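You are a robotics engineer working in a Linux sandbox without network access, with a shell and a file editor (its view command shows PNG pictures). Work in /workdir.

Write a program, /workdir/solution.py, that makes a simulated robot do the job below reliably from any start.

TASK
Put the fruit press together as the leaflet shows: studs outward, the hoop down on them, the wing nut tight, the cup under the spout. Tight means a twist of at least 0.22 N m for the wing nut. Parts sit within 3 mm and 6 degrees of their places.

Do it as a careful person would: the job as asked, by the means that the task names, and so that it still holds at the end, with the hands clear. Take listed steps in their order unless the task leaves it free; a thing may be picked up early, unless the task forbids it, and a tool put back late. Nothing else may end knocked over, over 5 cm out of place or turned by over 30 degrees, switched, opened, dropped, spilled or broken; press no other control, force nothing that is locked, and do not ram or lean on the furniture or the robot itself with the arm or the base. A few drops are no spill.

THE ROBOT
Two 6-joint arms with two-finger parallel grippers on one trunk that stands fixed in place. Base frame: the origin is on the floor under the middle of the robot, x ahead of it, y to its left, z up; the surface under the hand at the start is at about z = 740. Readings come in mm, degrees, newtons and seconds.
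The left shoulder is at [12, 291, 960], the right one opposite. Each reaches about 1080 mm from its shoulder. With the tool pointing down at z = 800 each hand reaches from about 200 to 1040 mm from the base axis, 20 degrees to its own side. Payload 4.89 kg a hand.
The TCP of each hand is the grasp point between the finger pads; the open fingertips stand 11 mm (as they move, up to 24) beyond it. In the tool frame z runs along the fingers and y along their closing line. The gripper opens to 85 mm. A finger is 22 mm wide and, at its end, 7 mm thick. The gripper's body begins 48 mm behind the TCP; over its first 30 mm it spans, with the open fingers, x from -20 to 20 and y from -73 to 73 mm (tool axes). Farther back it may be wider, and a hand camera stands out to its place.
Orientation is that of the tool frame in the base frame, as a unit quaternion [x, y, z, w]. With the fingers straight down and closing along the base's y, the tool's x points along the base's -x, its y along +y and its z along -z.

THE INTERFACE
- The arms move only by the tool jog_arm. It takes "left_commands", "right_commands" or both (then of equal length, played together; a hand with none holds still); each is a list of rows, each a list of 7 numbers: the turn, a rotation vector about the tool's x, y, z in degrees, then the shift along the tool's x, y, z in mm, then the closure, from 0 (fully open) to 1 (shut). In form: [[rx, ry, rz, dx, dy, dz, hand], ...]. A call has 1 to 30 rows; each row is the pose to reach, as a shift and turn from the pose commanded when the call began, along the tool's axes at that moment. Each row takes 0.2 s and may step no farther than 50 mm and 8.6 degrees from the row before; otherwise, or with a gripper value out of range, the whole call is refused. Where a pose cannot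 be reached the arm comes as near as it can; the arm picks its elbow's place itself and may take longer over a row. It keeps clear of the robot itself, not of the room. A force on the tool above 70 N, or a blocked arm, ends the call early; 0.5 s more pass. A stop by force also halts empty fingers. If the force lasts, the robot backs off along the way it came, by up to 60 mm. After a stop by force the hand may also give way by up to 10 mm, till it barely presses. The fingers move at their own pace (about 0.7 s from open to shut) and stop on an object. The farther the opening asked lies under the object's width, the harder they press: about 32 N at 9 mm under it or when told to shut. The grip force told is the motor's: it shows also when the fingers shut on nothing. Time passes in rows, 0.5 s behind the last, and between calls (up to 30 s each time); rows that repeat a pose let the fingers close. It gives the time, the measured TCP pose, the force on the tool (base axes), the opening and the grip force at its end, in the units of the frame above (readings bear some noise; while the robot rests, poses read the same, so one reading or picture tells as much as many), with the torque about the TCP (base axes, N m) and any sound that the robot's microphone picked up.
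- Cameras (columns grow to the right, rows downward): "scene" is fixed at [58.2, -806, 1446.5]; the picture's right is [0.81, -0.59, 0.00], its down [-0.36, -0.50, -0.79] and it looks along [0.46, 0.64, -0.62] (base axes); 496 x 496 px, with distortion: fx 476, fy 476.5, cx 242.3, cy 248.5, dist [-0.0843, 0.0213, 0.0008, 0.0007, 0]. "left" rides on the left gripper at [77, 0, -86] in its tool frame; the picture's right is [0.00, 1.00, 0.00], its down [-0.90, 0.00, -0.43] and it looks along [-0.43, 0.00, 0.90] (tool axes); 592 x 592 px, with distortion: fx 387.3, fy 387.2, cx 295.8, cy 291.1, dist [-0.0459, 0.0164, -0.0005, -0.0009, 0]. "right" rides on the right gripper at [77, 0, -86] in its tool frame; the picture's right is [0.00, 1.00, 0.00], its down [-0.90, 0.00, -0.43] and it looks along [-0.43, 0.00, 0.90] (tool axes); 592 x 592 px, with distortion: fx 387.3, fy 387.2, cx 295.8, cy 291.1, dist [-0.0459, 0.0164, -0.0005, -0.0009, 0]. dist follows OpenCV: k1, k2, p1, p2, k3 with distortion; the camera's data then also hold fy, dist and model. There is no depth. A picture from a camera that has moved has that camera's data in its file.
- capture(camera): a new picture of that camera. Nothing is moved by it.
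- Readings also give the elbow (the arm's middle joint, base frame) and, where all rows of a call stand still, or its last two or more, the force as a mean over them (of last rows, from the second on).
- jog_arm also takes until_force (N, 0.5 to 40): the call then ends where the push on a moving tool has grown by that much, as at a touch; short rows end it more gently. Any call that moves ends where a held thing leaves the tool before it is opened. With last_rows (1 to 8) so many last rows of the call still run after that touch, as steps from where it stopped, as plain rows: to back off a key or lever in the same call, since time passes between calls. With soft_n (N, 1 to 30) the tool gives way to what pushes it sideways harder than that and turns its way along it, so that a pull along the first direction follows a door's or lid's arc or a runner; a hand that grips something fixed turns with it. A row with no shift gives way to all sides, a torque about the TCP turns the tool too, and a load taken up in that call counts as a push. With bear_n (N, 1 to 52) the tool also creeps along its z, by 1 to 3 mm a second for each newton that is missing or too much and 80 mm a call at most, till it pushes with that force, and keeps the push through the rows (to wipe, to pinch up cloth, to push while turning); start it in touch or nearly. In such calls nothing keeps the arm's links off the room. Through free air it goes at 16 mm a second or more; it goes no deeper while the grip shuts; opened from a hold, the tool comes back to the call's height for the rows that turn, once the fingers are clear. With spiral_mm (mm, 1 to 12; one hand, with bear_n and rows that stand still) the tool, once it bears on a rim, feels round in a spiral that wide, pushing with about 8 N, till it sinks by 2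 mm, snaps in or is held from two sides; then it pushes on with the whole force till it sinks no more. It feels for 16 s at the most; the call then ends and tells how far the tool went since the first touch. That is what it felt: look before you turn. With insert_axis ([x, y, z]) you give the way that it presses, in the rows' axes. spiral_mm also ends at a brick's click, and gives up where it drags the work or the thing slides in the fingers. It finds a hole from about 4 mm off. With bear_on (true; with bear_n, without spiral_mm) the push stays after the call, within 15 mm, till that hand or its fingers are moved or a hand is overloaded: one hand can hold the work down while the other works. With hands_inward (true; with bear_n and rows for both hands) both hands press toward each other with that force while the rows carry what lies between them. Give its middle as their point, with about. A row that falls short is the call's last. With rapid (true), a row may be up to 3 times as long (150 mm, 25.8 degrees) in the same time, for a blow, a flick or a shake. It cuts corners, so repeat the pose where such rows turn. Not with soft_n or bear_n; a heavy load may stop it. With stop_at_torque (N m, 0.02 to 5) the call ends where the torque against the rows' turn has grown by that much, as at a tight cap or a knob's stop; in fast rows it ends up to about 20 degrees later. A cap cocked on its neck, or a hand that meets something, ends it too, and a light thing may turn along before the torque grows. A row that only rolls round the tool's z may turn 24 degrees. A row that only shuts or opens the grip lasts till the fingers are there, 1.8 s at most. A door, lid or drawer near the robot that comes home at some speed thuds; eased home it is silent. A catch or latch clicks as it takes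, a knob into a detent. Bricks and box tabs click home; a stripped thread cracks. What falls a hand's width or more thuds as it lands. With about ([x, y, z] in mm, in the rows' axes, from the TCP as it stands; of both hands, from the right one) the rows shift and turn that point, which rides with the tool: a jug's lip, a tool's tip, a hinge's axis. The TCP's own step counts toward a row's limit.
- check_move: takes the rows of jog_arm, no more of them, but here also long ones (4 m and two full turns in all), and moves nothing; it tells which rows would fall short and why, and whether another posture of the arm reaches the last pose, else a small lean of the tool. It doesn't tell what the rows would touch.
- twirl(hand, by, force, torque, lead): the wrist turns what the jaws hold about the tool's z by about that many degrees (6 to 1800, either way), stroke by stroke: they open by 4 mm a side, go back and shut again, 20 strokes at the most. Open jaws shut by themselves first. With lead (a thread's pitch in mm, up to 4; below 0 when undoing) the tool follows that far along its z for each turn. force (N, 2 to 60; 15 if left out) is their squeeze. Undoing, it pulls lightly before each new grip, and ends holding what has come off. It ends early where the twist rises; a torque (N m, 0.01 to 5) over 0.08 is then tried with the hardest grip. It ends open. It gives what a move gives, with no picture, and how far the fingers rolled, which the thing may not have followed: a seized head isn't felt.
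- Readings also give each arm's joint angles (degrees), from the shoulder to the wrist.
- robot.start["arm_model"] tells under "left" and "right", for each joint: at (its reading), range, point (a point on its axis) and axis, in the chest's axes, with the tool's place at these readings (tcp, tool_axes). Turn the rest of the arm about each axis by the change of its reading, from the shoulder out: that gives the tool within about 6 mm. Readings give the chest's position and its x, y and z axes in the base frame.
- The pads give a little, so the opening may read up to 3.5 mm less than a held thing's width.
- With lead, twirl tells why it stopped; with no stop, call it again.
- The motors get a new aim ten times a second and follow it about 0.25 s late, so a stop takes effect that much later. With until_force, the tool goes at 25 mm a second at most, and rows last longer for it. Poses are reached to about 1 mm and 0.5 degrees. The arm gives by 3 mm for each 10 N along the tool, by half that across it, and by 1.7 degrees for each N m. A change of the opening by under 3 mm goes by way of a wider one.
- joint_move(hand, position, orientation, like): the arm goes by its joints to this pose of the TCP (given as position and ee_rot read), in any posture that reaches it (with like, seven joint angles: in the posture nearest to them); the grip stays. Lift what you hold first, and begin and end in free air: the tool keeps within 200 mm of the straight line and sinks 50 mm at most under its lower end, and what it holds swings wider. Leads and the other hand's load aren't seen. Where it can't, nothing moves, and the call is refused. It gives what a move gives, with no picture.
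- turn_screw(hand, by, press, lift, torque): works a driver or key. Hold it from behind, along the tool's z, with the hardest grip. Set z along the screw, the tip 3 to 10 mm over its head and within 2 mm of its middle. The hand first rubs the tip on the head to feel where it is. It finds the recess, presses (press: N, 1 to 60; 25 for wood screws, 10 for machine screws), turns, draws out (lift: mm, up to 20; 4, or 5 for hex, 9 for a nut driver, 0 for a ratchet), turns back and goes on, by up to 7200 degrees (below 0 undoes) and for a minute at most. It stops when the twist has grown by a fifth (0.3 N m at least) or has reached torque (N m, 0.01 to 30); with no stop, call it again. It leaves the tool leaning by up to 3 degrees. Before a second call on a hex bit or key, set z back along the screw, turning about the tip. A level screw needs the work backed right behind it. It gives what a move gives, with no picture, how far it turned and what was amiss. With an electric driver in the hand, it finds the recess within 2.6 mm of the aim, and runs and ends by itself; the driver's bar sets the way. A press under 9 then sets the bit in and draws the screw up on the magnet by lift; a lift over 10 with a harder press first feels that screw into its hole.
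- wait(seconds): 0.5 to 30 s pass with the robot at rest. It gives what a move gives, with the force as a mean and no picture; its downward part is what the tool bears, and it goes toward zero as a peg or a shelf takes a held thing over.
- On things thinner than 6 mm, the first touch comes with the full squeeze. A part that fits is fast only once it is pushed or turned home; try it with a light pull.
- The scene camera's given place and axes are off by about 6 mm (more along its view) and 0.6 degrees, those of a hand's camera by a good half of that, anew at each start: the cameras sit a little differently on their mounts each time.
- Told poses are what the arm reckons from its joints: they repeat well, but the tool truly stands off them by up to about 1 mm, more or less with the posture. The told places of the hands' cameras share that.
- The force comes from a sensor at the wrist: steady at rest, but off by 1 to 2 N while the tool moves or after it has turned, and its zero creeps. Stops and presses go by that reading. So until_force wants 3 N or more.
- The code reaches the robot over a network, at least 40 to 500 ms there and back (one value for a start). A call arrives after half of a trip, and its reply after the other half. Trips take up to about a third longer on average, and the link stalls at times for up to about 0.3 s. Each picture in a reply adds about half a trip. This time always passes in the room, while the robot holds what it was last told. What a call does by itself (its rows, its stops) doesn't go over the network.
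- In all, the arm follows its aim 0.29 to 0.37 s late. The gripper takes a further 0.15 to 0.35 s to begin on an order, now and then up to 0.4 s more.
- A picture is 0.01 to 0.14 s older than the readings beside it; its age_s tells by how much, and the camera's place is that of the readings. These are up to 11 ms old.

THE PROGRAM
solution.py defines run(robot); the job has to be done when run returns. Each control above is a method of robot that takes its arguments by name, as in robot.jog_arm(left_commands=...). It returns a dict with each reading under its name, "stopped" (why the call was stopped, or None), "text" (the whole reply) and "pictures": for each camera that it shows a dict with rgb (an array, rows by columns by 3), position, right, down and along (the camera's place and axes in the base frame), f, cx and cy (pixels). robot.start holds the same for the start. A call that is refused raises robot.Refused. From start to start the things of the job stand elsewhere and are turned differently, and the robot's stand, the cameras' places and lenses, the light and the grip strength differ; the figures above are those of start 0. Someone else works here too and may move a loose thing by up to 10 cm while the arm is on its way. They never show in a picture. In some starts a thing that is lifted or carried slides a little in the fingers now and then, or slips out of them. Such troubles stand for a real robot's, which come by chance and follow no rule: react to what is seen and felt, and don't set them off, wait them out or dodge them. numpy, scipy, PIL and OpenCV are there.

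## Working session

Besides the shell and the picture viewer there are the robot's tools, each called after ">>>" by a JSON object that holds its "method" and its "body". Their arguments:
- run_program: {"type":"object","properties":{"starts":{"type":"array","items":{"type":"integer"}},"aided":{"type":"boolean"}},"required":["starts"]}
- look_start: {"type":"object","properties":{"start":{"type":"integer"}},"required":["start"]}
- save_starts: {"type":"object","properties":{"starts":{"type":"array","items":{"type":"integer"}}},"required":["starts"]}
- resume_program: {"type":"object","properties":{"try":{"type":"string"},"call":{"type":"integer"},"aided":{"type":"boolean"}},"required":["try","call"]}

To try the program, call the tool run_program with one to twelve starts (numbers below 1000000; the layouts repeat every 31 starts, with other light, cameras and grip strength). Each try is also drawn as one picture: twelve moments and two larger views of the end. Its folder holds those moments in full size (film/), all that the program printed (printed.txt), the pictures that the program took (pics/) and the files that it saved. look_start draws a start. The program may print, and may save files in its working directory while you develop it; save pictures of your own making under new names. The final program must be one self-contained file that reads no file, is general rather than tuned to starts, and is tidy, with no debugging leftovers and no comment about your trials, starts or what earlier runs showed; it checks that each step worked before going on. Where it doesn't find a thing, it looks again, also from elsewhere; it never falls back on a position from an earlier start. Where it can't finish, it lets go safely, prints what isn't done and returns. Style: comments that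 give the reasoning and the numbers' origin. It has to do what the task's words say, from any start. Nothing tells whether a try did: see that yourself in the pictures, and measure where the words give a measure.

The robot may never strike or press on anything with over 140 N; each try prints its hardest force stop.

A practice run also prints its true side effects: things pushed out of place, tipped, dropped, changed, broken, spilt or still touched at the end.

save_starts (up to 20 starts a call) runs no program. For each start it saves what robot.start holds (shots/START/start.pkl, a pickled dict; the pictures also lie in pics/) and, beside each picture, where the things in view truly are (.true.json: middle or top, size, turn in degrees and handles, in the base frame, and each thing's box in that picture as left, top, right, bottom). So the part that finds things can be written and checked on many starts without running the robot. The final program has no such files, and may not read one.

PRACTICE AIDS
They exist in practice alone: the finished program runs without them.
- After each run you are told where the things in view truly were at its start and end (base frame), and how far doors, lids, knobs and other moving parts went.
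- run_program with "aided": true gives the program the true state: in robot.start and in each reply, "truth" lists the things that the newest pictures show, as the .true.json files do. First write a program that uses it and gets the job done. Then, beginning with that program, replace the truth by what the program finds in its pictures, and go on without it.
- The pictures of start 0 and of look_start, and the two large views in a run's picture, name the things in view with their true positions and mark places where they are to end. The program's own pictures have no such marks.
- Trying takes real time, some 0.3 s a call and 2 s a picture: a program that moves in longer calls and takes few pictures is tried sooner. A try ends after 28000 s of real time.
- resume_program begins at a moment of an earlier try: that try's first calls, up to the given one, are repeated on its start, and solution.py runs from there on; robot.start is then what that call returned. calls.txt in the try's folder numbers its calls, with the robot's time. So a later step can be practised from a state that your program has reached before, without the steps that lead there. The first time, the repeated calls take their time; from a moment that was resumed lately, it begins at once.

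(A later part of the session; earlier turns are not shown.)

```bash
cd /workdir; cat src/e_arm.py src/f_bench.py
```

```text
# --------------------------------------------------------------------------
# The arms
# --------------------------------------------------------------------------

DOWN = turn(Y, 180)  # the fingers straight down, closing along y
OPEN = 85.0
CAMERA_AT = np.array([77.0, 0, -86])
# Link lengths, read from robot.start["arm_model"].
UPPER_ARM, FOREARM, WRIST_OFFSET, WRIST_LINK, TOOL_LENGTH = 425.0, 392.2, 134.0, 100.0, 242.0
LINK_RADIUS = 68.0  # balls this big, around the joints, hold all of the arm
HAND_BALLS = [(0, 20, -30), (0, -20, -30), (35, 0, -100), (0, 0, -100), (0, 0, -170)]
TRUNK = Body(Shape(200).box(-150, 110, -300, 300, 0, 1500).finish(), np.eye(4))  # as check_move tells of it
ROW, ROW_TURN = 45.0, 8.0  # a little under what one row may step
TOUCH = 4.0  # N; the force reads up to 2 N off while the tool moves


def line(start, end, step=ROW, degrees=ROW_TURN):
    """Poses along the straight way, without the first."""
    distance, turned = gap(start, end)
    count = int(max(distance / step, turned / degrees)) + 1
    change = rotvec(inverse(start) @ end)
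    return [shift(*(end - start)[:3, 3] * k / count) @ start @ turn(change, k / count) for k in range(1, count + 1)]


class Arm:
    """One arm with its hand and camera: what it reaches, and its simplest moves."""

    def __init__(self, robot, name):
        self.robot, self.name = robot, name
        self.side = 1 if name == "left" else -1
        self.base = np.add(robot.start["chest position"], robot.start["arm_model"][name]["point"][0])
        self.camera = Camera()
        self.bias, self.pictures = np.zeros(3), 0  # the tool's reading is up to 1 mm off the camera's told place
        self.read(robot.start)
        self.opening = min(self.width, OPEN)  # the width last asked for
        self.load = self.hold = None  # the thing it holds, and its pose in the tool frame

    def read(self, reply):
        self.pose = shift(*self.bias + reply[self.name + "_position"])
        self.pose[:3, :3] = Rotation.from_quat(reply[self.name + "_ee_rot"]).as_matrix()
        self.width = reply[self.name + "_width"]
        self.force, self.torque = (np.array(reply[f"{self.name}_wrist_{k}"]) for k in ("force", "torque"))
        self.stopped = reply["stopped"]

    def posture(self, pose):
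        """The arm's pan, its wrist's reach and height, and the hand's pitch, lean and roll; also for many poses."""
        x, y, z = (pose[..., :3, 3] - TOOL_LENGTH * pose[..., :3, 2] - self.base).T
        out = np.sqrt(np.maximum(x ** 2 + y ** 2 - WRIST_OFFSET ** 2, 1.0))
        pan = np.arctan2(y, x) + self.side * np.arctan2(WRIST_OFFSET, out)
        east, north, up, _ = np.swapaxes((pose @ DOWN).T, 0, 1)
        ahead, across = np.cos(pan) * east + np.sin(pan) * north, np.cos(pan) * north - np.sin(pan) * east
        pitch, lean, roll = np.arctan2(ahead[2], up[2]), -np.arcsin(np.clip(across[2], -1, 1)), np.arctan2(across[0], across[1])
        return np.array([np.degrees(pan), out - WRIST_LINK * np.cos(pitch), z + WRIST_LINK * np.sin(pitch),
                         *np.degrees([pitch, lean, roll])]).T

    def tool(self, posture):
        pan, out, up, pitch, lean, roll = posture
        return (shift(*self.base) @ turn(Z, pan) @ shift(out, -self.side * WRIST_OFFSET, up) @ turn(Y, pitch)
                @ shift(WRIST_LINK) @ turn(X, lean) @ turn(Z, roll) @ DOWN @ shift(z=TOOL_LENGTH))

    def slack(self, pose):
        """How far, in mm or degrees, the pose lies within the joints' ranges; also for many poses."""
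        pan, out, up, pitch, lean, roll = self.posture(pose).T
        stretch = np.hypot(out, up)
        return np.min([UPPER_ARM + FOREARM - 4 - stretch, stretch - 172, out - 40, 173 - abs(roll),
                       120 - abs(pan), 75 - abs(lean), 100 - abs(pitch + 20)], axis=0).T

    def joints(self, pose):
        """Points along the arm, the last four on its wrist; the elbow is always up."""
        pan, out, up, pitch, _, _ = self.posture(pose)
        stretch = np.hypot(out, up)
        cosine = (UPPER_ARM ** 2 + stretch ** 2 - FOREARM ** 2) / (2 * UPPER_ARM * stretch)
        rise = np.arctan2(up, out) + np.arccos(np.clip(cosine, -1, 1))
        elbow, wrist = UPPER_ARM * np.array([np.cos(rise), 0, np.sin(rise)]), np.array([out, 0, up])
        inward = -self.side * WRIST_OFFSET * Y
        links = np.vstack([np.linspace(0, elbow, 6) + inward, np.linspace(elbow, wrist, 6), wrist + inward / 2, wrist + inward])
        return np.vstack([apply(shift(*self.base) @ turn(Z, pan), links), apply(pose, -TOOL_LENGTH * Z)])

    def sweep(self, start, end):
        """Poses from start to end that change the posture evenly, so that no joint meets its stop."""
        first, last = self.posture(start), self.posture(end)
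        for count in itertools.count(len(line(start, end))):
            poses = [self.tool(posture) for posture in np.linspace(first, last, count + 1)]
            if all(distance < ROW and turned < ROW_TURN for distance, turned in map(gap, poses, poses[1:])):
                return poses[1:]

    def jog(self, poses, **options):
        """Play the poses as rows, and tell whether the hand got to the last.

        Rows count from the pose last commanded, but are reckoned here from the
        one measured: so each call makes up for the error of the one before.
        """
        closure = 1 - self.opening / OPEN
        for first in range(0, len(poses), 20):  # so few rows turn by less than 180 degrees
            batch = line(self.pose, poses[first]) + poses[first + 1:first + 20]
            steps = [inverse(self.pose) @ pose for pose in batch + batch[-1:]]
            rows = [np.r_[rotvec(step), step[:3, 3], closure].round(4).tolist() for step in steps]
            self.read(self.robot.jog_arm(**{self.name + "_commands": rows}, **options))
            if self.load:
                self.load.pose = self.pose @ self.hold
            distance, turned = gap(self.pose, batch[-1])
            if self.stopped or distance > 12 or turned > 3:
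                return False
        return True

    def follow(self, poses, **options):
        if not self.jog(poses, **options):
            raise Trouble(f"the {self.name} arm stopped short: {self.stopped}")

    def move(self, pose, step=ROW, **options):
        self.follow(line(self.pose, pose, step), **options)

    def fingers(self, opening):
        self.opening = float(np.clip(opening, 0, OPEN))
        self.read(self.robot.jog_arm(**{self.name + "_commands": [[0] * 6 + [1 - self.opening / OPEN]]}))

    @property
    def gripping(self):
        return self.width > self.opening + 1.2

    def hangs_lower(self, by):
        self.hold = inverse(self.pose) @ shift(z=-by) @ self.pose @ self.hold

    def hand(self, pose=None):
        return Body(hand_shape(round(self.width)), self.pose if pose is None else pose)

    def look(self):
        picture = self.robot.capture(camera=self.name)["pictures"][self.name]
        self.pictures += 1
        change = (picture["position"] - apply(self.pose, CAMERA_AT)) / self.pictures
        self.bias, self.pose = self.bias + change, shift(*change) @ self.pose
        return View(picture, self.camera, self.hand())
# --------------------------------------------------------------------------
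# The bench: what is known to be where, and how to get about and look
# --------------------------------------------------------------------------

LOOSE = (HOOP, PLATE, CUP, RACK, BOARD, PLAIN, NOTCHED, STAVE, NUT)  # the least mistakable first
MARGIN = 18.0  # mm kept from everything on a long move; it ends up to 3 mm off and rounds its corners
# Where to look, from the spindle, and with which yaw and pitch: the table's
# front half is seen about three times over, from different sides.
SURVEY = [(-190, 40, -40, 22), (-150, 260, -100, 28), (70, 260, -25, 20), (50, 460, 25, 20),
          (-140, 400, 90, 28), (-170, 470, 0, 15), (-170, 230, 15, 15),
          (-190, -140, -20, 15), (70, -300, 25, 18), (60, -500, -25, 18), (-100, -380, -80, 25), (-170, -460, 10, 15)]


def viewpoint(target, distance, yaw, pitch):
    """The tool's pose that shows the target a little above the open fingers."""
    return (shift(*target) @ turn(Z, yaw) @ turn(Y, -pitch) @ shift(z=distance) @ turn(Y, 15) @ DOWN
            @ shift(*-CAMERA_AT))


class Bench:
    def __init__(self, robot):
        self.robot = robot
        self.arms = [Arm(robot, name) for name in HANDS]
        self.things = []
        self.table = self.press = None
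        self.middle = np.zeros(3)  # where the press roughly is
        self.rounds = self.surveys = 0

    def all(self, kind):
        return [thing for thing in self.things if thing.kind is kind]

    def loose(self, kind):
        return [thing for thing in self.all(kind) if not thing.seat]

    def other(self, arm):
        return self.arms[arm is self.arms[0]]

    # ---- getting about

    def parked(self, arm):
        return shift(400, self.middle[1] / 2 + 560 * arm.side, TABLE + 360) @ DOWN

    def clearance(self, arm, pose, bodies, ignore=(), limit=MARGIN, idle_pose=None):
        """How far the bodies, and the arm with its tool at the pose, stay from all else; the other arm counts as parked."""
        idle = self.other(arm)
        spare = 30 * (idle_pose is None)  # where a move ends, leave room to get there
        idle_pose = self.parked(idle) if spare else idle_pose
        joints, idle_joints = arm.joints(pose), np.vstack([idle.joints(idle_pose), apply(idle_pose, HAND_BALLS)])
        wrist = joints[-4:]
        gaps = [limit, joints[:, 2].min() - LINK_RADIUS - TABLE, TRUNK.distance(wrist, 200).min() - LINK_RADIUS,
                norm(joints[:, None] - idle_joints).min() - 2 * LINK_RADIUS - spare]
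        for body in bodies:
            gaps += [body.distance(idle_joints, 200).min() - LINK_RADIUS - spare, TRUNK.distance(body.cloud, limit).min()]
        if self.table:  # a wall may stand right behind the table, and 100 mm beside it
            low, high = self.table.shape.corners.min(0), self.table.shape.corners.max(0)
            gaps.append(np.min([high[0] - wrist[:, 0], high[1] + 95 - wrist[:, 1], wrist[:, 1] - low[1] + 95]) - LINK_RADIUS)
        for thing in self.things:
            if thing not in ignore:
                gaps += [body.clearance(thing, limit) for body in bodies]
                near = joints[thing.distance(joints, LINK_RADIUS + limit) < LINK_RADIUS + limit]
                gaps += [norm(thing.cloud - joint).min() - LINK_RADIUS for joint in near]
        return min(gaps)

    def roomy(self, arm, pose, idle_pose=None):
        """Whether the arm, with what it holds, can pass through the pose at speed."""
        bodies = [Body(hand_shape(OPEN, 0), pose)]
        if arm.load:
            bodies = [arm.hand(pose), Body(arm.load.shape, pose @ arm.hold)]
        return (arm.slack(pose) > 0 and min(body.bottom for body in bodies) > TABLE + MARGIN
                and self.clearance(arm, pose, bodies, [arm.load], MARGIN, idle_pose) >= MARGIN)

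    def raised(self, arm, pose, height):
        """The pose lifted to the height, leaning toward the shoulder if it is out of reach otherwise."""
        pose = shift(z=max(0, height - pose[2, 3])) @ pose
        across = unit(np.cross(pose[:3, 3] - arm.base, Z))
        leaning = (about(pose[:3, 3], turn(across, lean)) @ pose for lean in range(0, 25, 2))
        return next((each for each in leaning if arm.slack(each) > 0), pose)

    def route(self, arm, goal):
        """Poses that lead up, across as low as there is room, and down to the goal."""
        start = arm.pose
        low = min(start[2, 3], goal[2, 3])
        for height in np.arange(low, TABLE + 480, 20):
            first, last = (self.raised(arm, pose, height) for pose in (start, goal))
            across = arm.sweep(first, last)
            halfway = [line(a, b, gap(a, b)[0] * 0.6 + 0.01)[0] for a, b in zip([first] + across, across)]
            if all(self.roomy(arm, pose, self.other(arm).pose) for pose in halfway + across[:-1]):
                up = line(start, first, 25) + [first] if gap(start, first)[0] > 1 else []
                down = [last] + line(last, goal, 25) if gap(last, goal)[0] > 1 else []
                return up + across, down
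        raise Trouble(f"no free way for the {arm.name} arm")

    def travel(self, arm, goal):
        """Go to the goal through free air. One arm works at a time; the other waits aside."""
        self.park(self.other(arm))
        for poses in self.route(arm, goal):
            arm.follow(poses)

    def park(self, arm):
        if gap(arm.pose, self.parked(arm))[0] > 40:
            for poses in self.route(arm, self.parked(arm)):
                arm.follow(poses)

    # ---- looking

    def look_at(self, arm, target, distance, yaw, pitch):
        """A picture of the target, from as near the wished direction as the arm can get."""
        def direction(turned, pitched):
            return (turn(Z, turned) @ turn(Y, -pitched))[:3, 2]

        def misfit(option):
            farther, turned, pitched = option
            return angle(direction(yaw, pitch), direction(turned, pitched)) + 0.15 * abs(turned - yaw) + abs(farther - distance) / 10

        options = itertools.product(distance * np.array([1, 0.85, 1.2]), yaw + np.arange(-180, 180, 10), range(5, 56, 5))
        for option in sorted(options, key=misfit):
            pose = viewpoint(target, *option)
            if arm.slack(pose) > 8 and self.roomy(arm, pose):
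                arm.opening = OPEN
                self.travel(arm, pose)
                return arm.look()
        raise Trouble("no viewpoint is in reach")

    def arm_for(self, point):
        return self.arms[int(point[1] < self.middle[1])]

    def find_press(self):
        """Find the press by its red tray, and learn from it how the hands' cameras truly sit."""
        scene, views, sightings = Camera(), [], []
        for attempt in range(3):
            overview = [View(self.robot.capture(camera="scene")["pictures"]["scene"], scene)]
            self.middle = red_disc(overview + [arm.look() for arm in self.arms])[0]
            for arm in self.arms[::-1]:
                for yaw, pitch in ((70, 35), (0, 12), (-90, 30)):
                    views.append(self.look_at(arm, self.middle, 330 + 60 * attempt, arm.side * yaw, pitch))
                    sightings.append((views[-1], press_in(views[-1], red_disc(views[-1:])[0])))
            sightings = [(view, press) for view, press in sightings if press]
            # Someone may have moved it meanwhile: only what agrees with the last sighting counts.
            sightings = [(view, press) for view, press in sightings if np.all(np.less(gap(press.pose, sightings[-1][1].pose), (18, 3)))]
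            if all(sum(view.camera is arm.camera for view, _ in sightings) > 1 for arm in self.arms):
                self.press = calibrate(sightings)
                self.things.append(self.press)
                return [view for view, _ in sightings]
        raise Trouble("the press is not to be seen")

    def move_press(self, pose):
        change, self.press.pose = pose @ inverse(self.press.pose), pose
        for thing in self.things:
            if thing.seat:
                thing.pose = change @ thing.pose

    def sight_press(self, views):
        """Fit the press to the pictures, and tell whether they show it. The fit takes up the arm's own error too."""
        seen = Thing(PRESS, upright(self.press.pose))
        others = [thing for thing in self.things if thing is not self.press]
        fit([seen], views, others, (4, 4, 0.7, 0.12, 0.12, 3), (8, 4, 3))
        share = support(seen, views, others)
        note("  press", untwist(inverse(self.press.pose) @ seen.pose), share)
        # Little is left to see of the full press; but that it is just where it was speaks for it too.
        shown = share > SEEN - 0.1 * (gap(seen.pose, self.press.pose)[0] < 1.5)
        if shown:
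            self.move_press(seen.pose)
        return shown

    def follow_press(self):
        """Find the press again after it has been moved."""
        views, before = self.look_around(self.press.centre, 430), self.press.pose
        for pose in [before] + press_poses(views, before[:3, 3], 130):
            self.move_press(pose)
            if self.sight_press(views):
                return
        self.move_press(before)

    def look_around(self, point, distance):
        """Three pictures of a point, from other sides each time."""
        arm = self.arm_for(point)
        self.rounds += 1
        first = wrap(25 * self.rounds, 70)
        return [self.look_at(arm, point, distance, first + arm.side * yaw, pitch) for yaw, pitch in ((-80, 35), (0, 15), (80, 35))]

    def survey(self):
        """Pictures of the whole table, from other sides each time."""
        views = []
        for k, (x, y, yaw, pitch) in enumerate(SURVEY):
            target = self.press.pose[:3, 3] + (x, y, 25)
            yaw += wrap(50 * self.surveys, 170) * (-1) ** k
            views.append(self.look_at(self.arm_for(target), target, 450 - 70 * (self.surveys % 2), yaw, pitch))
        self.surveys += 1
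        return views

    def explore(self):
        views = self.find_press() + self.survey()
        fit([self.press], views, [], STANDING, (6, 4, 3), adjust=with_cameras(views))
        self.table = table_top(views)
        # The leaflet stands behind the press and faces the robot.
        spindle = self.press.pose[:3, 3]
        behind = Search(views, self.things, spindle + (100, -240, 0), spindle + (320, 240, 0), self.table)
        self.things += behind.find(LEAFLET, 1, [turn(Z, yaw) for yaw in np.arange(-24, 24.1, 1.5)], [TABLE])
        self.gather(views, spindle, 900)
        kit = [thing for thing in self.things if thing.kind is not LEAFLET]
        fit(kit, views, kit, STANDING, (4, 3), adjust=with_cameras(views))
        if self.missing():
            self.gather(views + self.survey(), spindle, 900)

    def missing(self):
        return [(kind, kind.count - len(self.all(kind))) for kind in LOOSE if kind.count > len(self.all(kind))]

    def gather(self, views, point, reach):
        """Search the pictures, within reach of a point, for the things that are missing."""
        corners = self.table.shape.corners[:, :2]
        low = np.maximum(point[:2] - reach, corners.min(0) - 24)
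        high = np.minimum(point[:2] + reach, corners.max(0))
        search = Search(views, self.things, (*low, TABLE + 2), (*np.maximum(low, high), TABLE + 200), self.table)
        n = len(self.things)
        for kind, count in self.missing():
            self.things += search.standing(kind, count)
        for levels in ((0, 10), np.r_[17, 25, TRAY_FLOOR:SPINDLE_TOP:8]):  # on the table; on the rack or the press
            for kind, count in self.missing():
                self.things += search.fallen(kind, count, np.add(TABLE, levels))
        note("gather", [(t.kind.name, t.centre.round(), t.pose[2, :3].round(2), round(float(t.support), 2)) for t in self.things[n:] if n > 5 or t.pose[2, 2] < 0.99], "missing", [(k.name, c) for k, c in self.missing()])

    def in_sight(self, thing, view):
        """Whether the picture must show the thing well, if it is where it is thought to be."""
        points = thing.cloud[::len(thing.shape.cloud) // 30]
        return (norm(view.eye - thing.centre) < 600
                and view.shows(points, [other for other in self.things if other is not thing]).mean() > 0.6)

    def verify(self, views):
        """Fit the loose things that two pictures must show, and forget those that are gone."""
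        for thing in [thing for kind in LOOSE for thing in self.loose(kind)]:
            good = [view for view in views if self.in_sight(thing, view)]
            if len(good) > 1:
                settle(thing, good, self.things, STANDING if thing.stands else ANYHOW, (8, 4, 3))
                if thing.support < SEEN:
                    note("gone", thing.kind.name, thing.centre, thing.support)
                    self.things.remove(thing)

    def take_stock(self, point, distance=340):
        """Look again around a point: at what is known there, and for what is missing."""
        views = self.look_around(point, distance)
        self.verify(views)
        if self.missing():
            self.gather(views, point, 240)

    def take_stock_of_all(self):
        views = self.look_around(self.press.centre, 380) + self.survey()
        self.verify(views)
        self.gather(views, self.press.centre, 900)
```

```bash
cd /workdir; cat src/g_plan.py
```

```text
# --------------------------------------------------------------------------
# Choosing a part, a hand and a grip
# --------------------------------------------------------------------------

Grip = collections.namedtuple("Grip", "frame width cost")  # the tool's pose in the part's frame
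End = collections.namedtuple("End", "cost thing pose opening")  # one end of a move; the pose is the part's
Move = collections.namedtuple("Move", "cost arm grip pick place")

# For each kind, the surest first: the axis along which it can be pinched, its width there, and places for the fingertips.
BLOCK_PINCHES = [(X, 24, [(0, y, z) for y in (0, 22, -22, 34, -34, 44, -44) for z in (16.5, 21)]),
                 (Z, 34, [(x, y, 17) for x in (0, 4, -4) for y in (42, -42)])]
PINCHES = {
    BOARD: [(X, 29.4, [(0, y, z) for y in (30, 34) for z in (16, 19, 21.5, 23.5)]),
            (Y, 15.1, [(x, 29.85, z) for x in (0, 8, -8, 46.5, -46.5) for z in (16, 19, 21.5, 23.5)])],
    NOTCHED: BLOCK_PINCHES + [(Y, 29.6, [(0, 0, 27.5), (4, 0, 31), (-4, 0, 31), (8, 0, 33.2), (-8, 0, 33.2)])],
    PLAIN: BLOCK_PINCHES,
    PLATE: [(Y, 32, [(0, 0, 8), (0, 0, 11), (0, 0, 13.5)])],
    STAVE: [(Y, 9.8, [(0, 0, z) for z in (72, 76, 79, 86, 49, 14)]),
            (X, 31.4, [(0, y, z) for y in (0, 2.4, -2.4, 4.6, -4.6) for z in (80, 49, 18)])],
    HOOP: [(Y, 3, [(0, 89.1, 2.5), (7.8, 89.1, 10.3), (-7.8, 89.1, 10.3)])],
    NUT: [(Y, 24.6, [(0, 0, 4), (0, 0, 8)]), (X, 57.4, [(0, 0, 12)])],
    CUP: [(Y, 56, [(0, 0, 15)])],
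}
# Attitudes to put a part down in, the best first: from each, one move leads to one before it.
RESTS = {STAVE: [np.eye(4), turn(X, 90), turn(Y, 90)], NOTCHED: [np.eye(4), turn(X, 90)], PLAIN: [np.eye(4), turn(X, 90)]}
UNCROWDED = 4.5  # the least that Planner.crowding gives
PAD = np.array(list(itertools.product(np.linspace(-10, 10, 9), np.arange(-36, 0, 2.5))))


@functools.lru_cache(None)
def grips(kind):
    """All pinches from all sides; a small patch under the pads, or one far off the middle, costs more."""
    part, found = Body(kind.shape, np.eye(4)), []
    for rank, (axis, width, tips) in enumerate(PINCHES[kind]):
        for tip, tilt in itertools.product(tips, range(0, 360, 15)):
            frame = shift(*tip) @ swing(Y, axis) @ turn(Y, tilt)
            patch = PAD[part.distance(apply(frame, np.insert(PAD, 1, width / 2, 1)), 1) < 0.8]
            frame = frame @ shift(z=-fingertip(width))
            if len(patch) < 6:
                continue
            # A part that hangs beside the pads prises them apart: the hoop holds up to a lever of about 7 to 1.
            lever = abs((tip - part.centre) @ axis) / (np.ptp(patch @ frame[2, [0, 2]]) + 1)
            if lever < 6.8:
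                narrow, wide = np.sqrt(np.linalg.eigvalsh(np.cov(patch.T)) + 0.5)
                cost = 6 * rank + 16 / narrow + 20 / wide + norm((tip - part.centre)[:2]) / 15 + lever
                found += [Grip(each, width, cost) for each in (frame, frame @ turn(Z, 180))
                          if part.clearance(Body(hand_shape(round(width + 7)), each), 2) > 1.2]
    return found


def alike(kind, pose):
    """The poses in which a thing is just the same."""
    return [pose @ turn(Z, yaw) for yaw in np.arange(0, 360, 360 / (kind.fold or 20))]


def away(tool):
    """The steepest way for the open fingers to leave what is between them."""
    return unit(Z - tool[2, 1] * tool[:3, 1])


class Planner:
    def __init__(self, bench):
        self.bench = bench
        self.failures = collections.Counter()  # by arm and grip, so that a retry goes another way

    @staticmethod
    def strain(arm, tools):
        """What it costs the arm to work at poses: it is best upright, looking down, and well within its ranges."""
        slack = np.minimum(arm.slack(tools), arm.slack(shift(z=50) @ tools))
        far = (np.maximum(0, arm.side * (arm.base[1] - tools[..., 1, 3])) / 300) ** 2
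        slant, camera = (np.degrees(np.arccos(np.clip(tools[..., 2, :3] @ axis, -1, 1))) for axis in (-Z, unit(CAMERA_AT)))
        cost = (slant / 15) ** 2 + (camera / 50) ** 3 + 60 / np.maximum(slack, 1) + far
        return np.where((slack > 5) & (slant < 63), cost, np.inf)

    def crowding(self, arm, grip, tool, thing, gaps):
        """What the things around cost a hand that opens by one of the gaps, and the best opening."""
        best = np.inf, 0
        for side_gap in gaps:
            opening = min(round(grip.width + 2 * side_gap), OPEN)
            hand = Body(hand_shape(opening, round(grip.width)), tool)
            above = [Body(hand_shape(opening), shift(*k * away(tool)) @ tool) for k in (25, 55)]
            if hand.bottom > TABLE + 1:
                room = self.bench.clearance(arm, tool, [hand] + above, [thing], 12)
                if room > 1.2:
                    best = min(best, (30 / room + 2 * gaps[0] / side_gap, opening))
                if room > side_gap:
                    break
        return best

    def best_end(self, arm, grip, options, strains, gaps, budget):
        """The cheapest of the options (thing, pose), if one costs less than the budget."""
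        best = None
        for k in np.argsort(strains):
            if strains[k] + UNCROWDED >= budget:
                break
            thing, pose = options[k]
            crowding, opening = self.crowding(arm, grip, pose @ grip.frame, thing, gaps)
            if strains[k] + crowding < budget:
                budget = strains[k] + crowding
                best = End(budget, thing, pose, opening)
        return best

    def best_move(self, things, goals):
        """The cheapest way for one hand to take one of the things to one of the goals, or None."""
        kind = things[0].kind
        picks = [(thing, pose) for thing in things for pose in alike(kind, thing.pose)]
        places = [(things[0] if len(things) == 1 else None, pose) for goal in goals for pose in alike(kind, goal)]
        frames, candidates = np.array([grip.frame for grip in grips(kind)])[:, None], []
        for arm in self.bench.arms:
            strains = [self.strain(arm, np.array([pose for _, pose in options]) @ frames) for options in (picks, places)]
            for grip, at_pick, at_place in zip(grips(kind), *strains):
                own = grip.cost + 12 * self.failures[arm, id(grip)]
                candidates.append((own + at_pick.min() + at_place.min(), own, arm, grip, at_pick, at_place))
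        # Clearances take long to reckon, so they are found only for what may still turn out best.
        best, least = None, 1000.0
        for bound, own, arm, grip, at_pick, at_place in sorted(candidates, key=lambda each: each[0]):
            if bound + 2 * UNCROWDED > least:
                break
            pick = self.best_end(arm, grip, picks, at_pick, (10, 4.5), least - own - at_place.min() - UNCROWDED)
            place = pick and self.best_end(arm, grip, places, at_place, (4, 2), least - own - pick.cost)
            if place:
                least = own + pick.cost + place.cost
                best = Move(least, arm, grip, pick, place)
        return best

    def free_spots(self, thing, count=4):
        """Places on the table with room for the thing and a slanted hand, near the press but apart."""
        bench = self.bench
        low, high = bench.table.shape.corners.min(0), bench.table.shape.corners.max(0)
        edge = thing.shape.radius + 30
        spots = np.array([(x, y, TABLE) for x in np.arange(low[0] + edge, bench.press.pose[0, 3] + 150, 25)
                          for y in np.arange(low[1] + 200, high[1] - 200, 25)])
        taken = np.vstack([other.cloud[::5, :2] for other in bench.things if other is not thing])
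        room = np.array([norm(taken - spot[:2]).min() for spot in spots]) - thing.shape.radius
        merit = np.where(room > 15, 5 * np.minimum(room, 70) - norm(spots - bench.press.pose[:3, 3] + 100 * X), -np.inf)
        found = []
        while len(found) < count and merit.max() > -np.inf:
            found.append(spots[merit.argmax()])
            merit[norm(spots - found[-1]) < 150] = -np.inf
        return found

    def leads_on(self, thing, pose, goals):
        """Whether one move could take the thing from that pose to one of the goals."""
        before, thing.pose = thing.pose, pose
        move = self.best_move([thing], goals)
        thing.pose = before
        return move is not None

    def rests(self, thing):
        """For each attitude to put the thing down in, its poses on the free spots."""
        spots = self.free_spots(thing)
        for rest in RESTS.get(thing.kind, [np.eye(4)]):
            rest = shift(*-apply(rest, thing.shape.centre)[:2], -Body(thing.shape, rest).bottom) @ rest
            yield [shift(*spot) @ turn(Z, yaw) @ rest for spot in spots for yaw in range(0, 360, 30)]

    def move_aside(self, thing, goals):
        """A move to a free spot, or None: as nearly upright as a grip allows, and if it can be, on the way to the goals."""
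        for places in self.rests(thing) if self.best_move([thing], [thing.pose]) else ():
            places = places[::1 if thing.kind.fold else 12]
            for choice in ([place for place in places if goals and self.leads_on(thing, place, goals)], places):
                if move := choice and self.best_move([thing], choice):
                    return move
        return None

    def drag(self, thing):
        """A move that draws a lying thing to where it can be picked, with the shut fingers on its top; or None."""
        bench, start, cloud = self.bench, thing.pose, thing.cloud
        if thing.colour != "wood" or thing.bottom > TABLE + 4 or cloud[:, 2].max() > TABLE + 40:
            return None
        top = shift(*thing.centre[:2], cloud[norm((cloud - thing.centre)[:, :2]) < 12, 2].max())
        tools = np.array([top @ turn(Z, yaw) @ turn(X, tilt) @ DOWN @ shift(z=-fingertip(0))
                          for yaw in range(0, 360, 20) for tilt in (0, 20, -20, 40, -40)])
        others = [other for other in bench.things if other is not thing]

        def gaps(way):
            return np.array([Body(thing.shape, way @ start).clearance(other, 30) for other in others])

        ways, least = [], np.minimum(gaps(np.eye(4)) - 1, 2)
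        for direction in circle(1, 16):
            steps = (shift(*length * direction) for length in range(10, 90, 10))
            steps = list(itertools.takewhile(lambda step: np.all(gaps(step) > least), steps))
            ways += [np.array([np.eye(4)] + steps[:count]) for count in range(2, len(steps) + 1, 2)]
        for way in sorted(ways, key=lambda way: len(way) - gaps(way[-1]).min())[:12]:
            end = way[-1] @ start
            if bench.table.distance(apply(way[-1], cloud), 1).max() < 0.5 and self.leads_on(thing, end, [end]):
                options = [(self.strain(arm, way @ tool).max(), arm, tool) for arm in bench.arms for tool in tools]
                for cost, arm, tool in sorted(options, key=lambda each: each[0]):
                    if cost < np.inf and all(bench.clearance(arm, pose, [Body(hand_shape(0), pose)], [thing], 4) > 3 for pose in way @ tool):
                        return Move(cost, arm, Grip(inverse(start) @ tool, 0, 0), End(0, thing, start, 0), End(0, thing, end, 0))
        return None

    def refuge(self, arm):
        """A free spot for what the arm holds, as it holds it; or None."""
        grip = Grip(inverse(arm.hold), arm.width, 0)
        for places in filter(None, self.rests(arm.load)):
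            strains = self.strain(arm, np.array(places) @ grip.frame)
            if end := self.best_end(arm, grip, [(arm.load, place) for place in places], strains, (5,), 1000):
                return end
        return None

    def feasible(self, arm, tool):
        """Whether the hand, shut on its load, can be at that pose."""
        return arm.slack(tool) > 0 and self.bench.clearance(arm, tool, [arm.hand(tool)], [arm.load], 1) > -1.5
```

```bash
cd /workdir; cat src/h_job.py
```

```text
# --------------------------------------------------------------------------
# The job
# --------------------------------------------------------------------------

class Seat:
    """Where a part belongs, in the press's frame.

    `rim` is how far above its seat the part can first catch on something,
    `stop` how far above it the hand's way down ends, and `aside` is where it
    comes down, in its own axes, to pass the spindle or the spout.
    """

    def __init__(self, kind, pose, rim, stop=0.0, aside=(0, 0)):
        self.kind, self.pose, self.rim, self.stop, self.aside = kind, pose, rim, stop, aside


# The leaflet's steps, in its order.
STEPS = [
    [Seat(BOARD, turn(Z, yaw) @ shift(0, 0.5, TRAY_FLOOR), 18, aside=(0, 12)) for yaw in (0, 180)],
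    [Seat(NOTCHED, shift(x, 0, 78), 14, aside=(x / 5, 0)) for x in (-28, 28)],
    [Seat(PLAIN, turn(Z, 90) @ shift(x, 0, 104), 8, aside=(x / 5, 0)) for x in (28, -28)],
    [Seat(PLATE, shift(z=138), SPINDLE_TOP - 138)],
    [Seat(STAVE, socket, SOCKET_TOP - TRAY_FLOOR) for socket in SOCKETS],
    # Only a finger's corner fits between two staves; past their bevels the hoop slides down by itself.
    [Seat(HOOP, shift(z=130), 32, stop=24.5)],
    [Seat(NUT, shift(z=156), SPINDLE_TOP - 156, stop=10.6)],  # there its thread meets the spindle's
    [Seat(CUP, CUP_SEAT, 3, aside=(22, 0))],
]
# How far a held part may be off: level with the pads, across them, and upward.
HELD = (1.2, 0.8, 0.5, 0.5, 1.0, 0.4)
SLID = (3, 1.0, 3, 1.5, 3.0, 0.6)
SAGGING = (1.5, 1.0, 1, 4.0, 4.0, 3.0)  # the hoop's weight prises the fingers a little apart
# Where to try when a part catches on a rim; the tightest fit leaves 0.6 mm a side.
PECKS = [(0, 0), (1, 0), (-1, 0), (0, 1), (0, -1), (1, 1), (-1, -1), (1, -1), (-1, 1), (2, 0), (-2, 0)]
NUT_PLAY = 20  # by so much the fingers open around the nut
SNUG, TIGHT = 0.12, 0.29  # N m; the task asks for 0.22, and the reading is good to about 0.03
DRIFT = 0.25  # N m; by so much the reading may drift over a turn of the wrist
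TRIES = 7


def screwed(degrees):
    """The nut's motion on the spindle's M12 thread, whose pitch is 1.75 mm."""
    return shift(z=-1.75 * degrees / 360) @ turn(Z, -degrees)


class Job:
    def __init__(self, robot):
        self.robot = robot
        self.bench = Bench(robot)
        self.planner = Planner(self.bench)
        self.move = None  # the one under way
        self.focus = None  # where things may have changed if it fails
        self.torque, self.tight = 0.0, False  # of the wing nut

    # ---- taking a part

    def approach(self, move):
        """Look at the part from just above; tell whether it lies as the move was planned for."""
        bench, arm, thing = self.bench, move.arm, move.pick.thing
        thing.pose, self.focus = move.pick.pose, thing.centre
        tool = thing.pose @ move.grip.frame
        arm.opening = OPEN
        bench.travel(arm, shift(*55 * away(tool)) @ tool)
        view = arm.look()
        settle(thing, [view], bench.things, STANDING if thing.kind.fold else ROUND, (10, 4, 3))
        note("pick", arm.name, thing.kind.name, move.grip.width, "tilt %.0f" % angle(tool[:3, 2], -Z), (thing.pose - move.pick.pose)[:2, 3], thing.support, thing.lead)
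        if thing.support < SEEN:
            bench.things.remove(thing)
            raise Trouble(f"the {thing.kind.name} is not where it was")
        for other in [other for kind in LOOSE for other in bench.loose(kind)]:
            if other is not thing and norm(other.centre - thing.centre) < 200 and bench.in_sight(other, view):
                seen = Thing(other.kind, other.pose)
                fit([seen], [view], bench.things[:0], STANDING, (6, 3))
                note("  other", other.kind.name, support(seen, [view], [t for t in bench.things if t is not other]), gap(seen.pose, other.pose)[0])
        distance, turned = gap(thing.pose @ move.grip.frame, tool)
        return distance < 3 and turned < 5

    def grasp(self, arm, thing, grip, opening):
        tool = thing.pose @ grip.frame
        arm.fingers(opening)
        arm.move(shift(*28 * away(tool)) @ tool, 15)
        arm.move(tool, 4, until_force=TOUCH)
        arm.fingers(grip.width - 10)  # the hardest grip
        note("  width", arm.width, grip.width)
        if not arm.gripping or not -4 < arm.width - grip.width < 2:
            arm.fingers(opening)
            raise Trouble(f"the fingers missed the {thing.kind.name}")

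    def pick(self, move):
        arm, thing = move.arm, move.pick.thing
        self.grasp(arm, thing, move.grip, move.pick.opening)
        # The closing fingers centre the part between them.
        off = apply(inverse(arm.pose), (thing.pose @ move.grip.frame)[:3, 3])
        arm.load, arm.hold = thing, shift(off[0], 0, off[2]) @ inverse(move.grip.frame)
        arm.move(shift(z=20) @ arm.pose, 7)

    def drag(self, move):
        """Draw a lying part along under the shut fingertips: they grip it better than the table does."""
        arm, thing = move.arm, move.pick.thing
        tool, self.focus = thing.pose @ move.grip.frame, thing.centre
        arm.opening = 0
        self.bench.travel(arm, shift(z=50) @ tool)
        arm.move(shift(z=10) @ tool, 10)
        if not arm.jog(line(arm.pose, shift(z=-5) @ tool, 1.3), until_force=TOUCH):
            arm.move(shift(z=-1) @ arm.pose)  # about 8 N in all
            arm.jog(line(arm.pose, move.place.pose @ inverse(move.pick.pose) @ arm.pose, 4), until_force=20)
        thing.pose = move.place.pose
        self.release(arm, 0)
        self.bench.take_stock(thing.centre, 230)

    def sight_load(self, arm, view, felt=False):
        """See how the part sits in the hand.

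        One picture hardly tells a part that hangs lower from one that has swung, so
        a slide must fit clearly better; unless the part's height has just been felt.
        """
        thing, things, up = arm.load, self.bench.things, away(arm.pose)
        pivot, before = arm.pose @ shift(z=15), arm.pose @ arm.hold
        pivot[:3, 0], pivot[:3, 2] = np.cross(pivot[:3, 1], up), up
        loose = SAGGING if thing.kind is HOOP else SLID
        guesses = [(0, 0, HELD, 6)] + [(drop, swung, loose, 12) for drop in ((0,) if felt or thing.kind is HOOP else (0, 4, 9))
                                       for swung in (0, 4, -4, 9, -9, 16, -16)]
        fits = []
        for drop, swung, play, reach in guesses:
            thing.pose = pivot @ shift(z=-drop) @ turn(Y, swung) @ inverse(pivot) @ before
            fit([thing], [view], things, (*play[:2], 0.1, *play[3:]) if felt else play, (reach, 4, 3), pivot)
            slide = (inverse(pivot) @ thing.pose @ inverse(before) @ pivot)[:3, 3]  # never upward
            doubt = 0.07 * (play is SLID) + 0.006 * gap(thing.pose, before)[0] + 0.04 * max(0, slide[2] - 1)
            fits.append((support(thing, [view], things) - doubt * (0.3 if felt else 1), thing.pose))
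        share, thing.pose = max(fits, key=lambda each: each[0])
        note("  load", untwist(inverse(pivot) @ thing.pose @ inverse(before) @ pivot), share, fits[0][0], "SLID" * bool(share > fits[0][0]))
        if share < SEEN:
            thing.pose = before
            raise Trouble(f"the {thing.kind.name} has shifted in the hand")
        arm.hold = inverse(arm.pose) @ thing.pose

    # ---- putting it down

    def release(self, arm, opening):
        arm.load = None
        arm.fingers(opening)
        goal = shift(*50 * away(arm.pose)) @ arm.pose
        arm.jog(line(arm.pose, self.bench.raised(arm, goal, 0), 12))
        arm.fingers(OPEN)

    def set_down(self, arm, end, look=True):
        """Put the load down at one end of a move, feeling for what bears it."""
        self.bench.travel(arm, shift(z=30) @ end.pose @ inverse(arm.hold))
        if look:
            self.sight_load(arm, arm.look())
        self.focus = arm.load.centre
        tool = end.pose @ inverse(arm.hold)
        arm.move(shift(z=20) @ tool, 5)
        arm.jog(line(arm.pose, shift(z=-5) @ tool, 1.3), until_force=TOUCH)
        arm.load.pose = end.pose
        self.release(arm, end.opening)

    def peck(self, arm, seat, tool, from_above=True):
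        """Lower the load till it touches; tell how far above the end of its way that is."""
        if from_above:  # coming down twice takes up the joints' play
            arm.follow(line(arm.pose, tool(seat.rim + 11), 5) + [tool(seat.rim + 7.5)])
            arm.move(tool(seat.rim + 5))
        else:
            arm.move(tool(seat.rim + 3.3), 2, until_force=TOUCH)
        # Short rows keep the push under 10 N, though the stop comes a row late.
        arm.jog(line(arm.pose, tool(seat.stop - 2.5), max(1.3, (seat.rim - seat.stop + 7.5) / 20)), until_force=TOUCH)
        if not arm.gripping:
            raise Trouble(f"the {seat.kind.name} has left the hand")
        return arm.pose[2, 3] - tool(seat.stop)[2, 3]

    def insert(self, move, seat, spin):
        """Take the load to its seat, turned by `spin` about its own axis, and keep hold of it."""
        bench, arm = self.bench, move.arm

        def tool(x, y, z):
            return bench.press.pose @ seat.pose @ shift(x, y, z) @ spin @ inverse(arm.hold)

        bench.travel(arm, tool(*seat.aside, seat.rim + 18))
        self.focus = arm.load.centre
        depth, felt = seat.rim - seat.stop, seat.kind is CUP
        if felt:  # the cup passes between ring and spout with 3 mm to spare each way
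            arm.hangs_lower(self.peck(arm, seat, functools.partial(tool, *seat.aside)) - depth)
            arm.move(tool(*seat.aside, seat.rim + 12), 5)
        for pecks in (PECKS[:3], PECKS[:5], PECKS):
            view = arm.look()
            if not bench.sight_press([view]):
                self.focus = None
                raise Trouble("the press is not where it was")
            self.sight_load(arm, view, felt)
            if not self.planner.feasible(arm, tool(0, 0, seat.stop)):
                raise Trouble(f"the {seat.kind.name} has shifted in the hand")
            if any(seat.aside):
                arm.move(tool(*seat.aside, seat.rim + 3), 5)
            for x, y in pecks:
                height = self.peck(arm, seat, functools.partial(tool, x, y), seat.kind is not CUP)
                note("  peck", x, y, (arm.pose - tool(x, y, seat.stop))[:3, 3], bool(arm.stopped))
                if height < min(6.5, 0.55 * depth):
                    return
                arm.move(shift(z=3) @ arm.pose)
                # A touch higher up than the rim tells by how much the part has slid down.
                felt = height > depth - 1.5
                if height > depth + 1.5:
                    arm.hangs_lower(height - depth)
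                    break
            arm.move(tool(*seat.aside, seat.rim + 3), 5)
            arm.move(tool(*seat.aside, seat.rim + 12), 5)
        raise Trouble(f"the {seat.kind.name} does not go in")

    def sits(self, thing, seat):
        """Whether the thing is well within the task's 3 mm and 6 degrees of the seat; the nut, whether it is on the thread."""
        off = inverse(self.bench.press.pose @ seat.pose) @ thing.pose
        if thing.kind is NUT:
            off = shift(z=-np.clip(off[2, 3], 0, seat.stop)) @ turn(Z, -heading(off[:, 0])) @ off
        spin = wrap(heading(off[:, 0]), 360 / thing.kind.fold) if thing.kind.fold else 0
        centre = thing.shape.centre
        return norm(apply(off, centre) - centre) < 2.3 and np.hypot(angle(off[:3, 2], Z), spin) < 4.5

    def check(self, arm, thing, seat):
        bench, view = self.bench, arm.look()
        off = inverse(bench.press.pose @ seat.pose) @ thing.pose
        bench.sight_press([view])
        goal = thing.pose = bench.press.pose @ seat.pose @ turn(Z, heading(off[:, 0]))
        thing.lead = min(thing.lead, 1)
        settle(thing, [view], bench.things, (2, 2, 0.5, 1, 1, 3), (8, 4, 3))
        note("  sits", untwist(inverse(goal) @ thing.pose), thing.support, thing.lead)
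        if thing.support < SEEN or not self.sits(thing, seat):
            raise Trouble(f"the {thing.kind.name} does not sit right")
        thing.seat = seat

    # ---- the wing nut

    def stroke(self, arm, nut, pose, grip):
        """For how many rows the arm can screw the nut on from that pose."""
        hand = hand_shape(round(grip.width + NUT_PLAY), round(grip.width))
        for k in range(45):
            tool = pose @ screwed(k * ROW_TURN) @ grip.frame
            if min(arm.slack(tool), arm.slack(shift(z=50) @ tool)) < 3:
                break
            if k % 3 == 0 and self.bench.clearance(arm, tool, [Body(hand, tool)], [nut], 3) < 3:
                break
        return k - 1

    def twist(self, arm, nut, frame, rows):
        """Turn the held nut by so many rows, or till it is tight, and let go."""
        def torque():  # about the spindle
            return arm.torque[2] + np.cross((arm.pose - self.bench.press.pose)[:3, 3], arm.force)[2]

        pose, start = arm.pose @ inverse(frame), torque()
        end = inverse(self.bench.press.pose @ nut.seat.pose) @ pose @ screwed(rows * ROW_TURN)
        turns = [pose @ screwed(k * ROW_TURN / 2) @ frame for k in range(1, 2 * rows + 1)]
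        if end[2, 3] > 1.2:  # twice what the nut's height may be off
            arm.jog(turns[1::2], stop_at_torque=SNUG + DRIFT)
        elif not arm.jog(turns, stop_at_torque=SNUG):  # a stop comes late, so slower here
            # On the plate, the pads slip round the hub till a wing meets a finger; then
            # the torque grows by 0.1 N m a degree. So go on in small steps, reading it at rest.
            for _ in range(45):
                step = arm.pose @ inverse(frame) @ turn(Z, -1.5) @ frame
                if torque() - start > TIGHT + 0.05 or self.planner.strain(arm, step) == np.inf:
                    break
                arm.follow([step])
                note("    ~tq", torque() - start, arm.posture(arm.pose)[5])
        note("  stroke", rows, arm.stopped, torque() - start, arm.force, arm.posture(arm.pose)[5])
        held, nut.pose = torque(), arm.pose @ inverse(frame)
        arm.fingers(arm.width + NUT_PLAY)
        # The sensor's zero drifts as the wrist turns, so the true torque is what goes when the fingers open.
        self.torque = held - torque()
        note("  torque", self.torque)
        self.release(arm, arm.opening)

    def start_nut(self, move, seat):
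        """Set the nut on the spindle, with the wrist wound back, and turn it till the thread holds it."""
        arm, nut = move.arm, move.pick.thing
        top = self.bench.press.pose @ seat.pose @ shift(z=seat.stop)
        rows, yaw = max((self.stroke(arm, nut, top @ turn(Z, yaw), move.grip), yaw) for yaw in range(0, 360, 15))
        self.insert(move, seat, turn(Z, yaw))
        arm.move(shift(z=-1.5) @ arm.pose)  # about 5 N, so that the thread takes
        arm.load, nut.seat = None, seat
        self.twist(arm, nut, inverse(arm.hold), rows)

    def sight_nut(self, nut, view):
        """See how the wings stand; tell how far the nut still has to go down."""
        bench, fits = self.bench, []
        height = np.clip((inverse(bench.press.pose @ nut.seat.pose) @ nut.pose)[2, 3], 0, nut.seat.stop)
        if not bench.sight_press([view]):
            self.focus = None
            raise Trouble("the press is not where it was")
        home = bench.press.pose @ nut.seat.pose
        for yaw in range(0, 180, 15):
            nut.pose = home @ shift(z=height) @ turn(Z, yaw)
            settle(nut, [view], bench.things, (0.3, 0.3, 3, 0.5, 0.5, 10), (10, 4, 3))
            fits.append((nut.support, inverse(home) @ nut.pose))
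        share, off = max(fits, key=lambda each: each[0])
        note("  nut", height, off[:3, 3], share)
        if share < SEEN:
            bench.things.remove(nut)
            raise Trouble("the wing nut is not on the spindle")
        nut.pose = home @ shift(z=max(0, off[2, 3])) @ turn(Z, heading(off[:, 0]))
        return off[2, 3]

    def tighten(self, nut):
        """Screw the nut down stroke by stroke, with a look and a new grip for each."""
        bench, arm = self.bench, min(self.bench.arms, key=lambda arm: norm(arm.pose[:3, 3] - nut.centre))
        self.focus = nut.centre
        near = norm(arm.pose[:3, 3] - nut.centre) < 90
        view = arm.look() if near else bench.look_at(arm, nut.centre, 200, 0, 30)
        for _ in range(30):
            if self.sight_nut(nut, view) < 2.3 and self.torque > TIGHT:
                self.tight = True
                return
            # The hub is round, so the fingers may take it askew of the wings, or aslant, where reach is short.
            options = [Grip(turn(Z, yaw + skew) @ shift(z=8) @ turn(Y, tilt) @ DOWN @ shift(z=-fingertip(24.6)), 24.6,
                            abs(skew) / 100 + abs(tilt) / 50)
                       for yaw in (0, 180) for skew in (0, 25, -25) for tilt in (0, 12, -12, 25, -25)]
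            lengths = [self.stroke(arm, nut, nut.pose, grip) for grip in options]
            rows, grip = max(zip(lengths, options), key=lambda each: each[0] / (1 + each[1].cost))
            if rows < 1:
                raise Trouble("the wing nut is out of reach")
            bench.travel(arm, shift(z=50) @ nut.pose @ grip.frame)
            self.grasp(arm, nut, grip, grip.width + NUT_PLAY)
            self.twist(arm, nut, grip.frame, rows)
            view = arm.look()
        raise Trouble("the wing nut does not get tight")

    # ---- the steps

    def goals(self, seat):
        goal = self.bench.press.pose @ seat.pose @ shift(z=seat.stop)
        return [goal @ turn(Z, yaw) for yaw in (range(0, 180, 20) if seat.kind is NUT else (0,))]

    def choose(self, seats):
        """The next move toward filling the seats, and the seat where it ends, if it does."""
        bench, planner = self.bench, self.planner
        parts, goals = bench.loose(seats[0].kind), self.goals(seats[0])
        # Whatever has fallen on the press or on one of the parts is in the way, so it goes first, from the top.
        strays = [thing for kind in PINCHES for thing in bench.loose(kind) if not thing.stands and (
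            norm((thing.centre - bench.press.pose[:3, 3])[:2]) < 115
            or any(part is not thing and thing.clearance(part, 3) < 2 for part in parts))]
        for group in [[thing] for thing in sorted(strays, key=lambda thing: -thing.centre[2])] + [parts]:
            # A fallen part needs a slanted hand, so it is set in while there is most room.
            for stands, seat in [(False, seat) for seat in seats] + [(True, seats[0])]:
                choice = [part for part in group if part.stands == stands and part.kind is seat.kind]
                if move := choice and planner.best_move(choice, self.goals(seat)):
                    return move, seat
            for thing in group:
                if move := planner.move_aside(thing, goals if thing in parts else []):
                    return move, None
            if move := next(filter(None, map(planner.drag, group)), None):
                return move, None
        return None, None

    def advance(self, seats):
        """One try at a step. It may end early, with a part better known or better placed."""
        bench = self.bench
        for thing, seat in itertools.product(bench.all(seats[0].kind), seats):
            if thing.seat is seat:
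                return self.tighten(thing)
            if self.sits(thing, seat):
                thing.seat = seat
                return
        self.move, _ = move, seat = self.choose(seats)
        if move is None:
            note("no move", seats[0].kind.name)
            bench.take_stock_of_all()
            return 2
        arm, thing = move.arm, move.pick.thing
        if not thing.studied and (not thing.stands or thing.kind is STAVE and thing.lead < 0.5):
            thing.studied = True
            bench.take_stock(thing.centre, 230)
            note("studied", thing.centre, thing.pose[2, :3] * 10, thing.support, thing.lead)
        elif move.grip.width == 0:
            self.drag(move)
        elif self.approach(move):
            self.pick(move)
            if seat is None:
                note("  aside", move.place.pose[:3, 3], move.place.pose[2, :3])
                self.set_down(arm, move.place)
            elif seat.kind is NUT:
                self.start_nut(move, seat)
            else:
                spin = inverse(bench.press.pose @ seat.pose) @ move.place.pose
                self.insert(move, seat, turn(Z, heading(spin[:, 0])))
                self.release(arm, move.place.opening)
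                self.check(arm, thing, seat)

    def empty_hands(self):
        bench = self.bench
        for arm in bench.arms:
            if arm.load and arm.gripping:
                self.set_down(arm, self.planner.refuge(arm) or self.move.pick, look=False)
            elif arm.load:
                # It fell somewhere behind the hand, which went on while the fingers closed.
                back = self.move.pick.pose[:3, 3] - arm.pose[:3, 3]
                self.focus = np.r_[arm.pose[:2, 3] + unit(back[:2]) * min(norm(back[:2]), 80), TABLE + 40]
                bench.things.remove(arm.load)
                arm.load = None
            elif arm.opening < OPEN:
                self.release(arm, arm.width + 8 * arm.gripping)

    def recover(self):
        """After a trouble, see how things lie now."""
        self.empty_hands()
        if self.focus is None:
            self.bench.follow_press()
        else:
            self.bench.take_stock(self.focus)

    def filled(self, seat):
        return any(thing.seat is seat for thing in self.bench.things) and (seat.kind is not NUT or self.tight)

    def vacant(self, seats):
        """The seats that are still to be filled, the farthest first: it leaves the hand least choice."""
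        return sorted((seat for seat in seats if not self.filled(seat)),
                      key=lambda seat: -apply(self.bench.press.pose @ seat.pose, seat.kind.shape.centre)[0])

    def work(self):
        """Go through the steps in their order, till all are done or one has been tried too often."""
        self.bench.explore()
        troubled, tries = False, collections.Counter()
        while (seats := next(filter(None, map(self.vacant, STEPS)), None)) and tries[frozenset(seats)] < TRIES:
            try:
                if troubled:
                    self.recover()
                    troubled = False
                snapshot(self)
                tries[frozenset(seats)] += self.advance(seats) or 0.5
            except (Trouble, self.robot.Refused) as trouble:
                print(f"Trying again: {trouble}.")
                note("TROUBLE", trouble)
                troubled = True
                tries[frozenset(seats)] += 1
                if self.move:
                    self.planner.failures[self.move.arm, id(self.move.grip)] += 1

    def stand_back(self):
        self.empty_hands()
        for arm in sorted(self.bench.arms, key=lambda arm: -arm.pose[2, 3]):
            self.bench.park(arm)


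def run(robot):
    job = Job(robot)
    for stage in (job.work, job.stand_back):
        try:
            stage()
        except (Trouble, robot.Refused) as trouble:
            print(f"Giving up: {trouble}.")
    undone = [seat.kind.name for step in STEPS for seat in step if not job.filled(seat)]
    print("Not done: " + ", ".join(undone) if undone else "The press is put together.")
```

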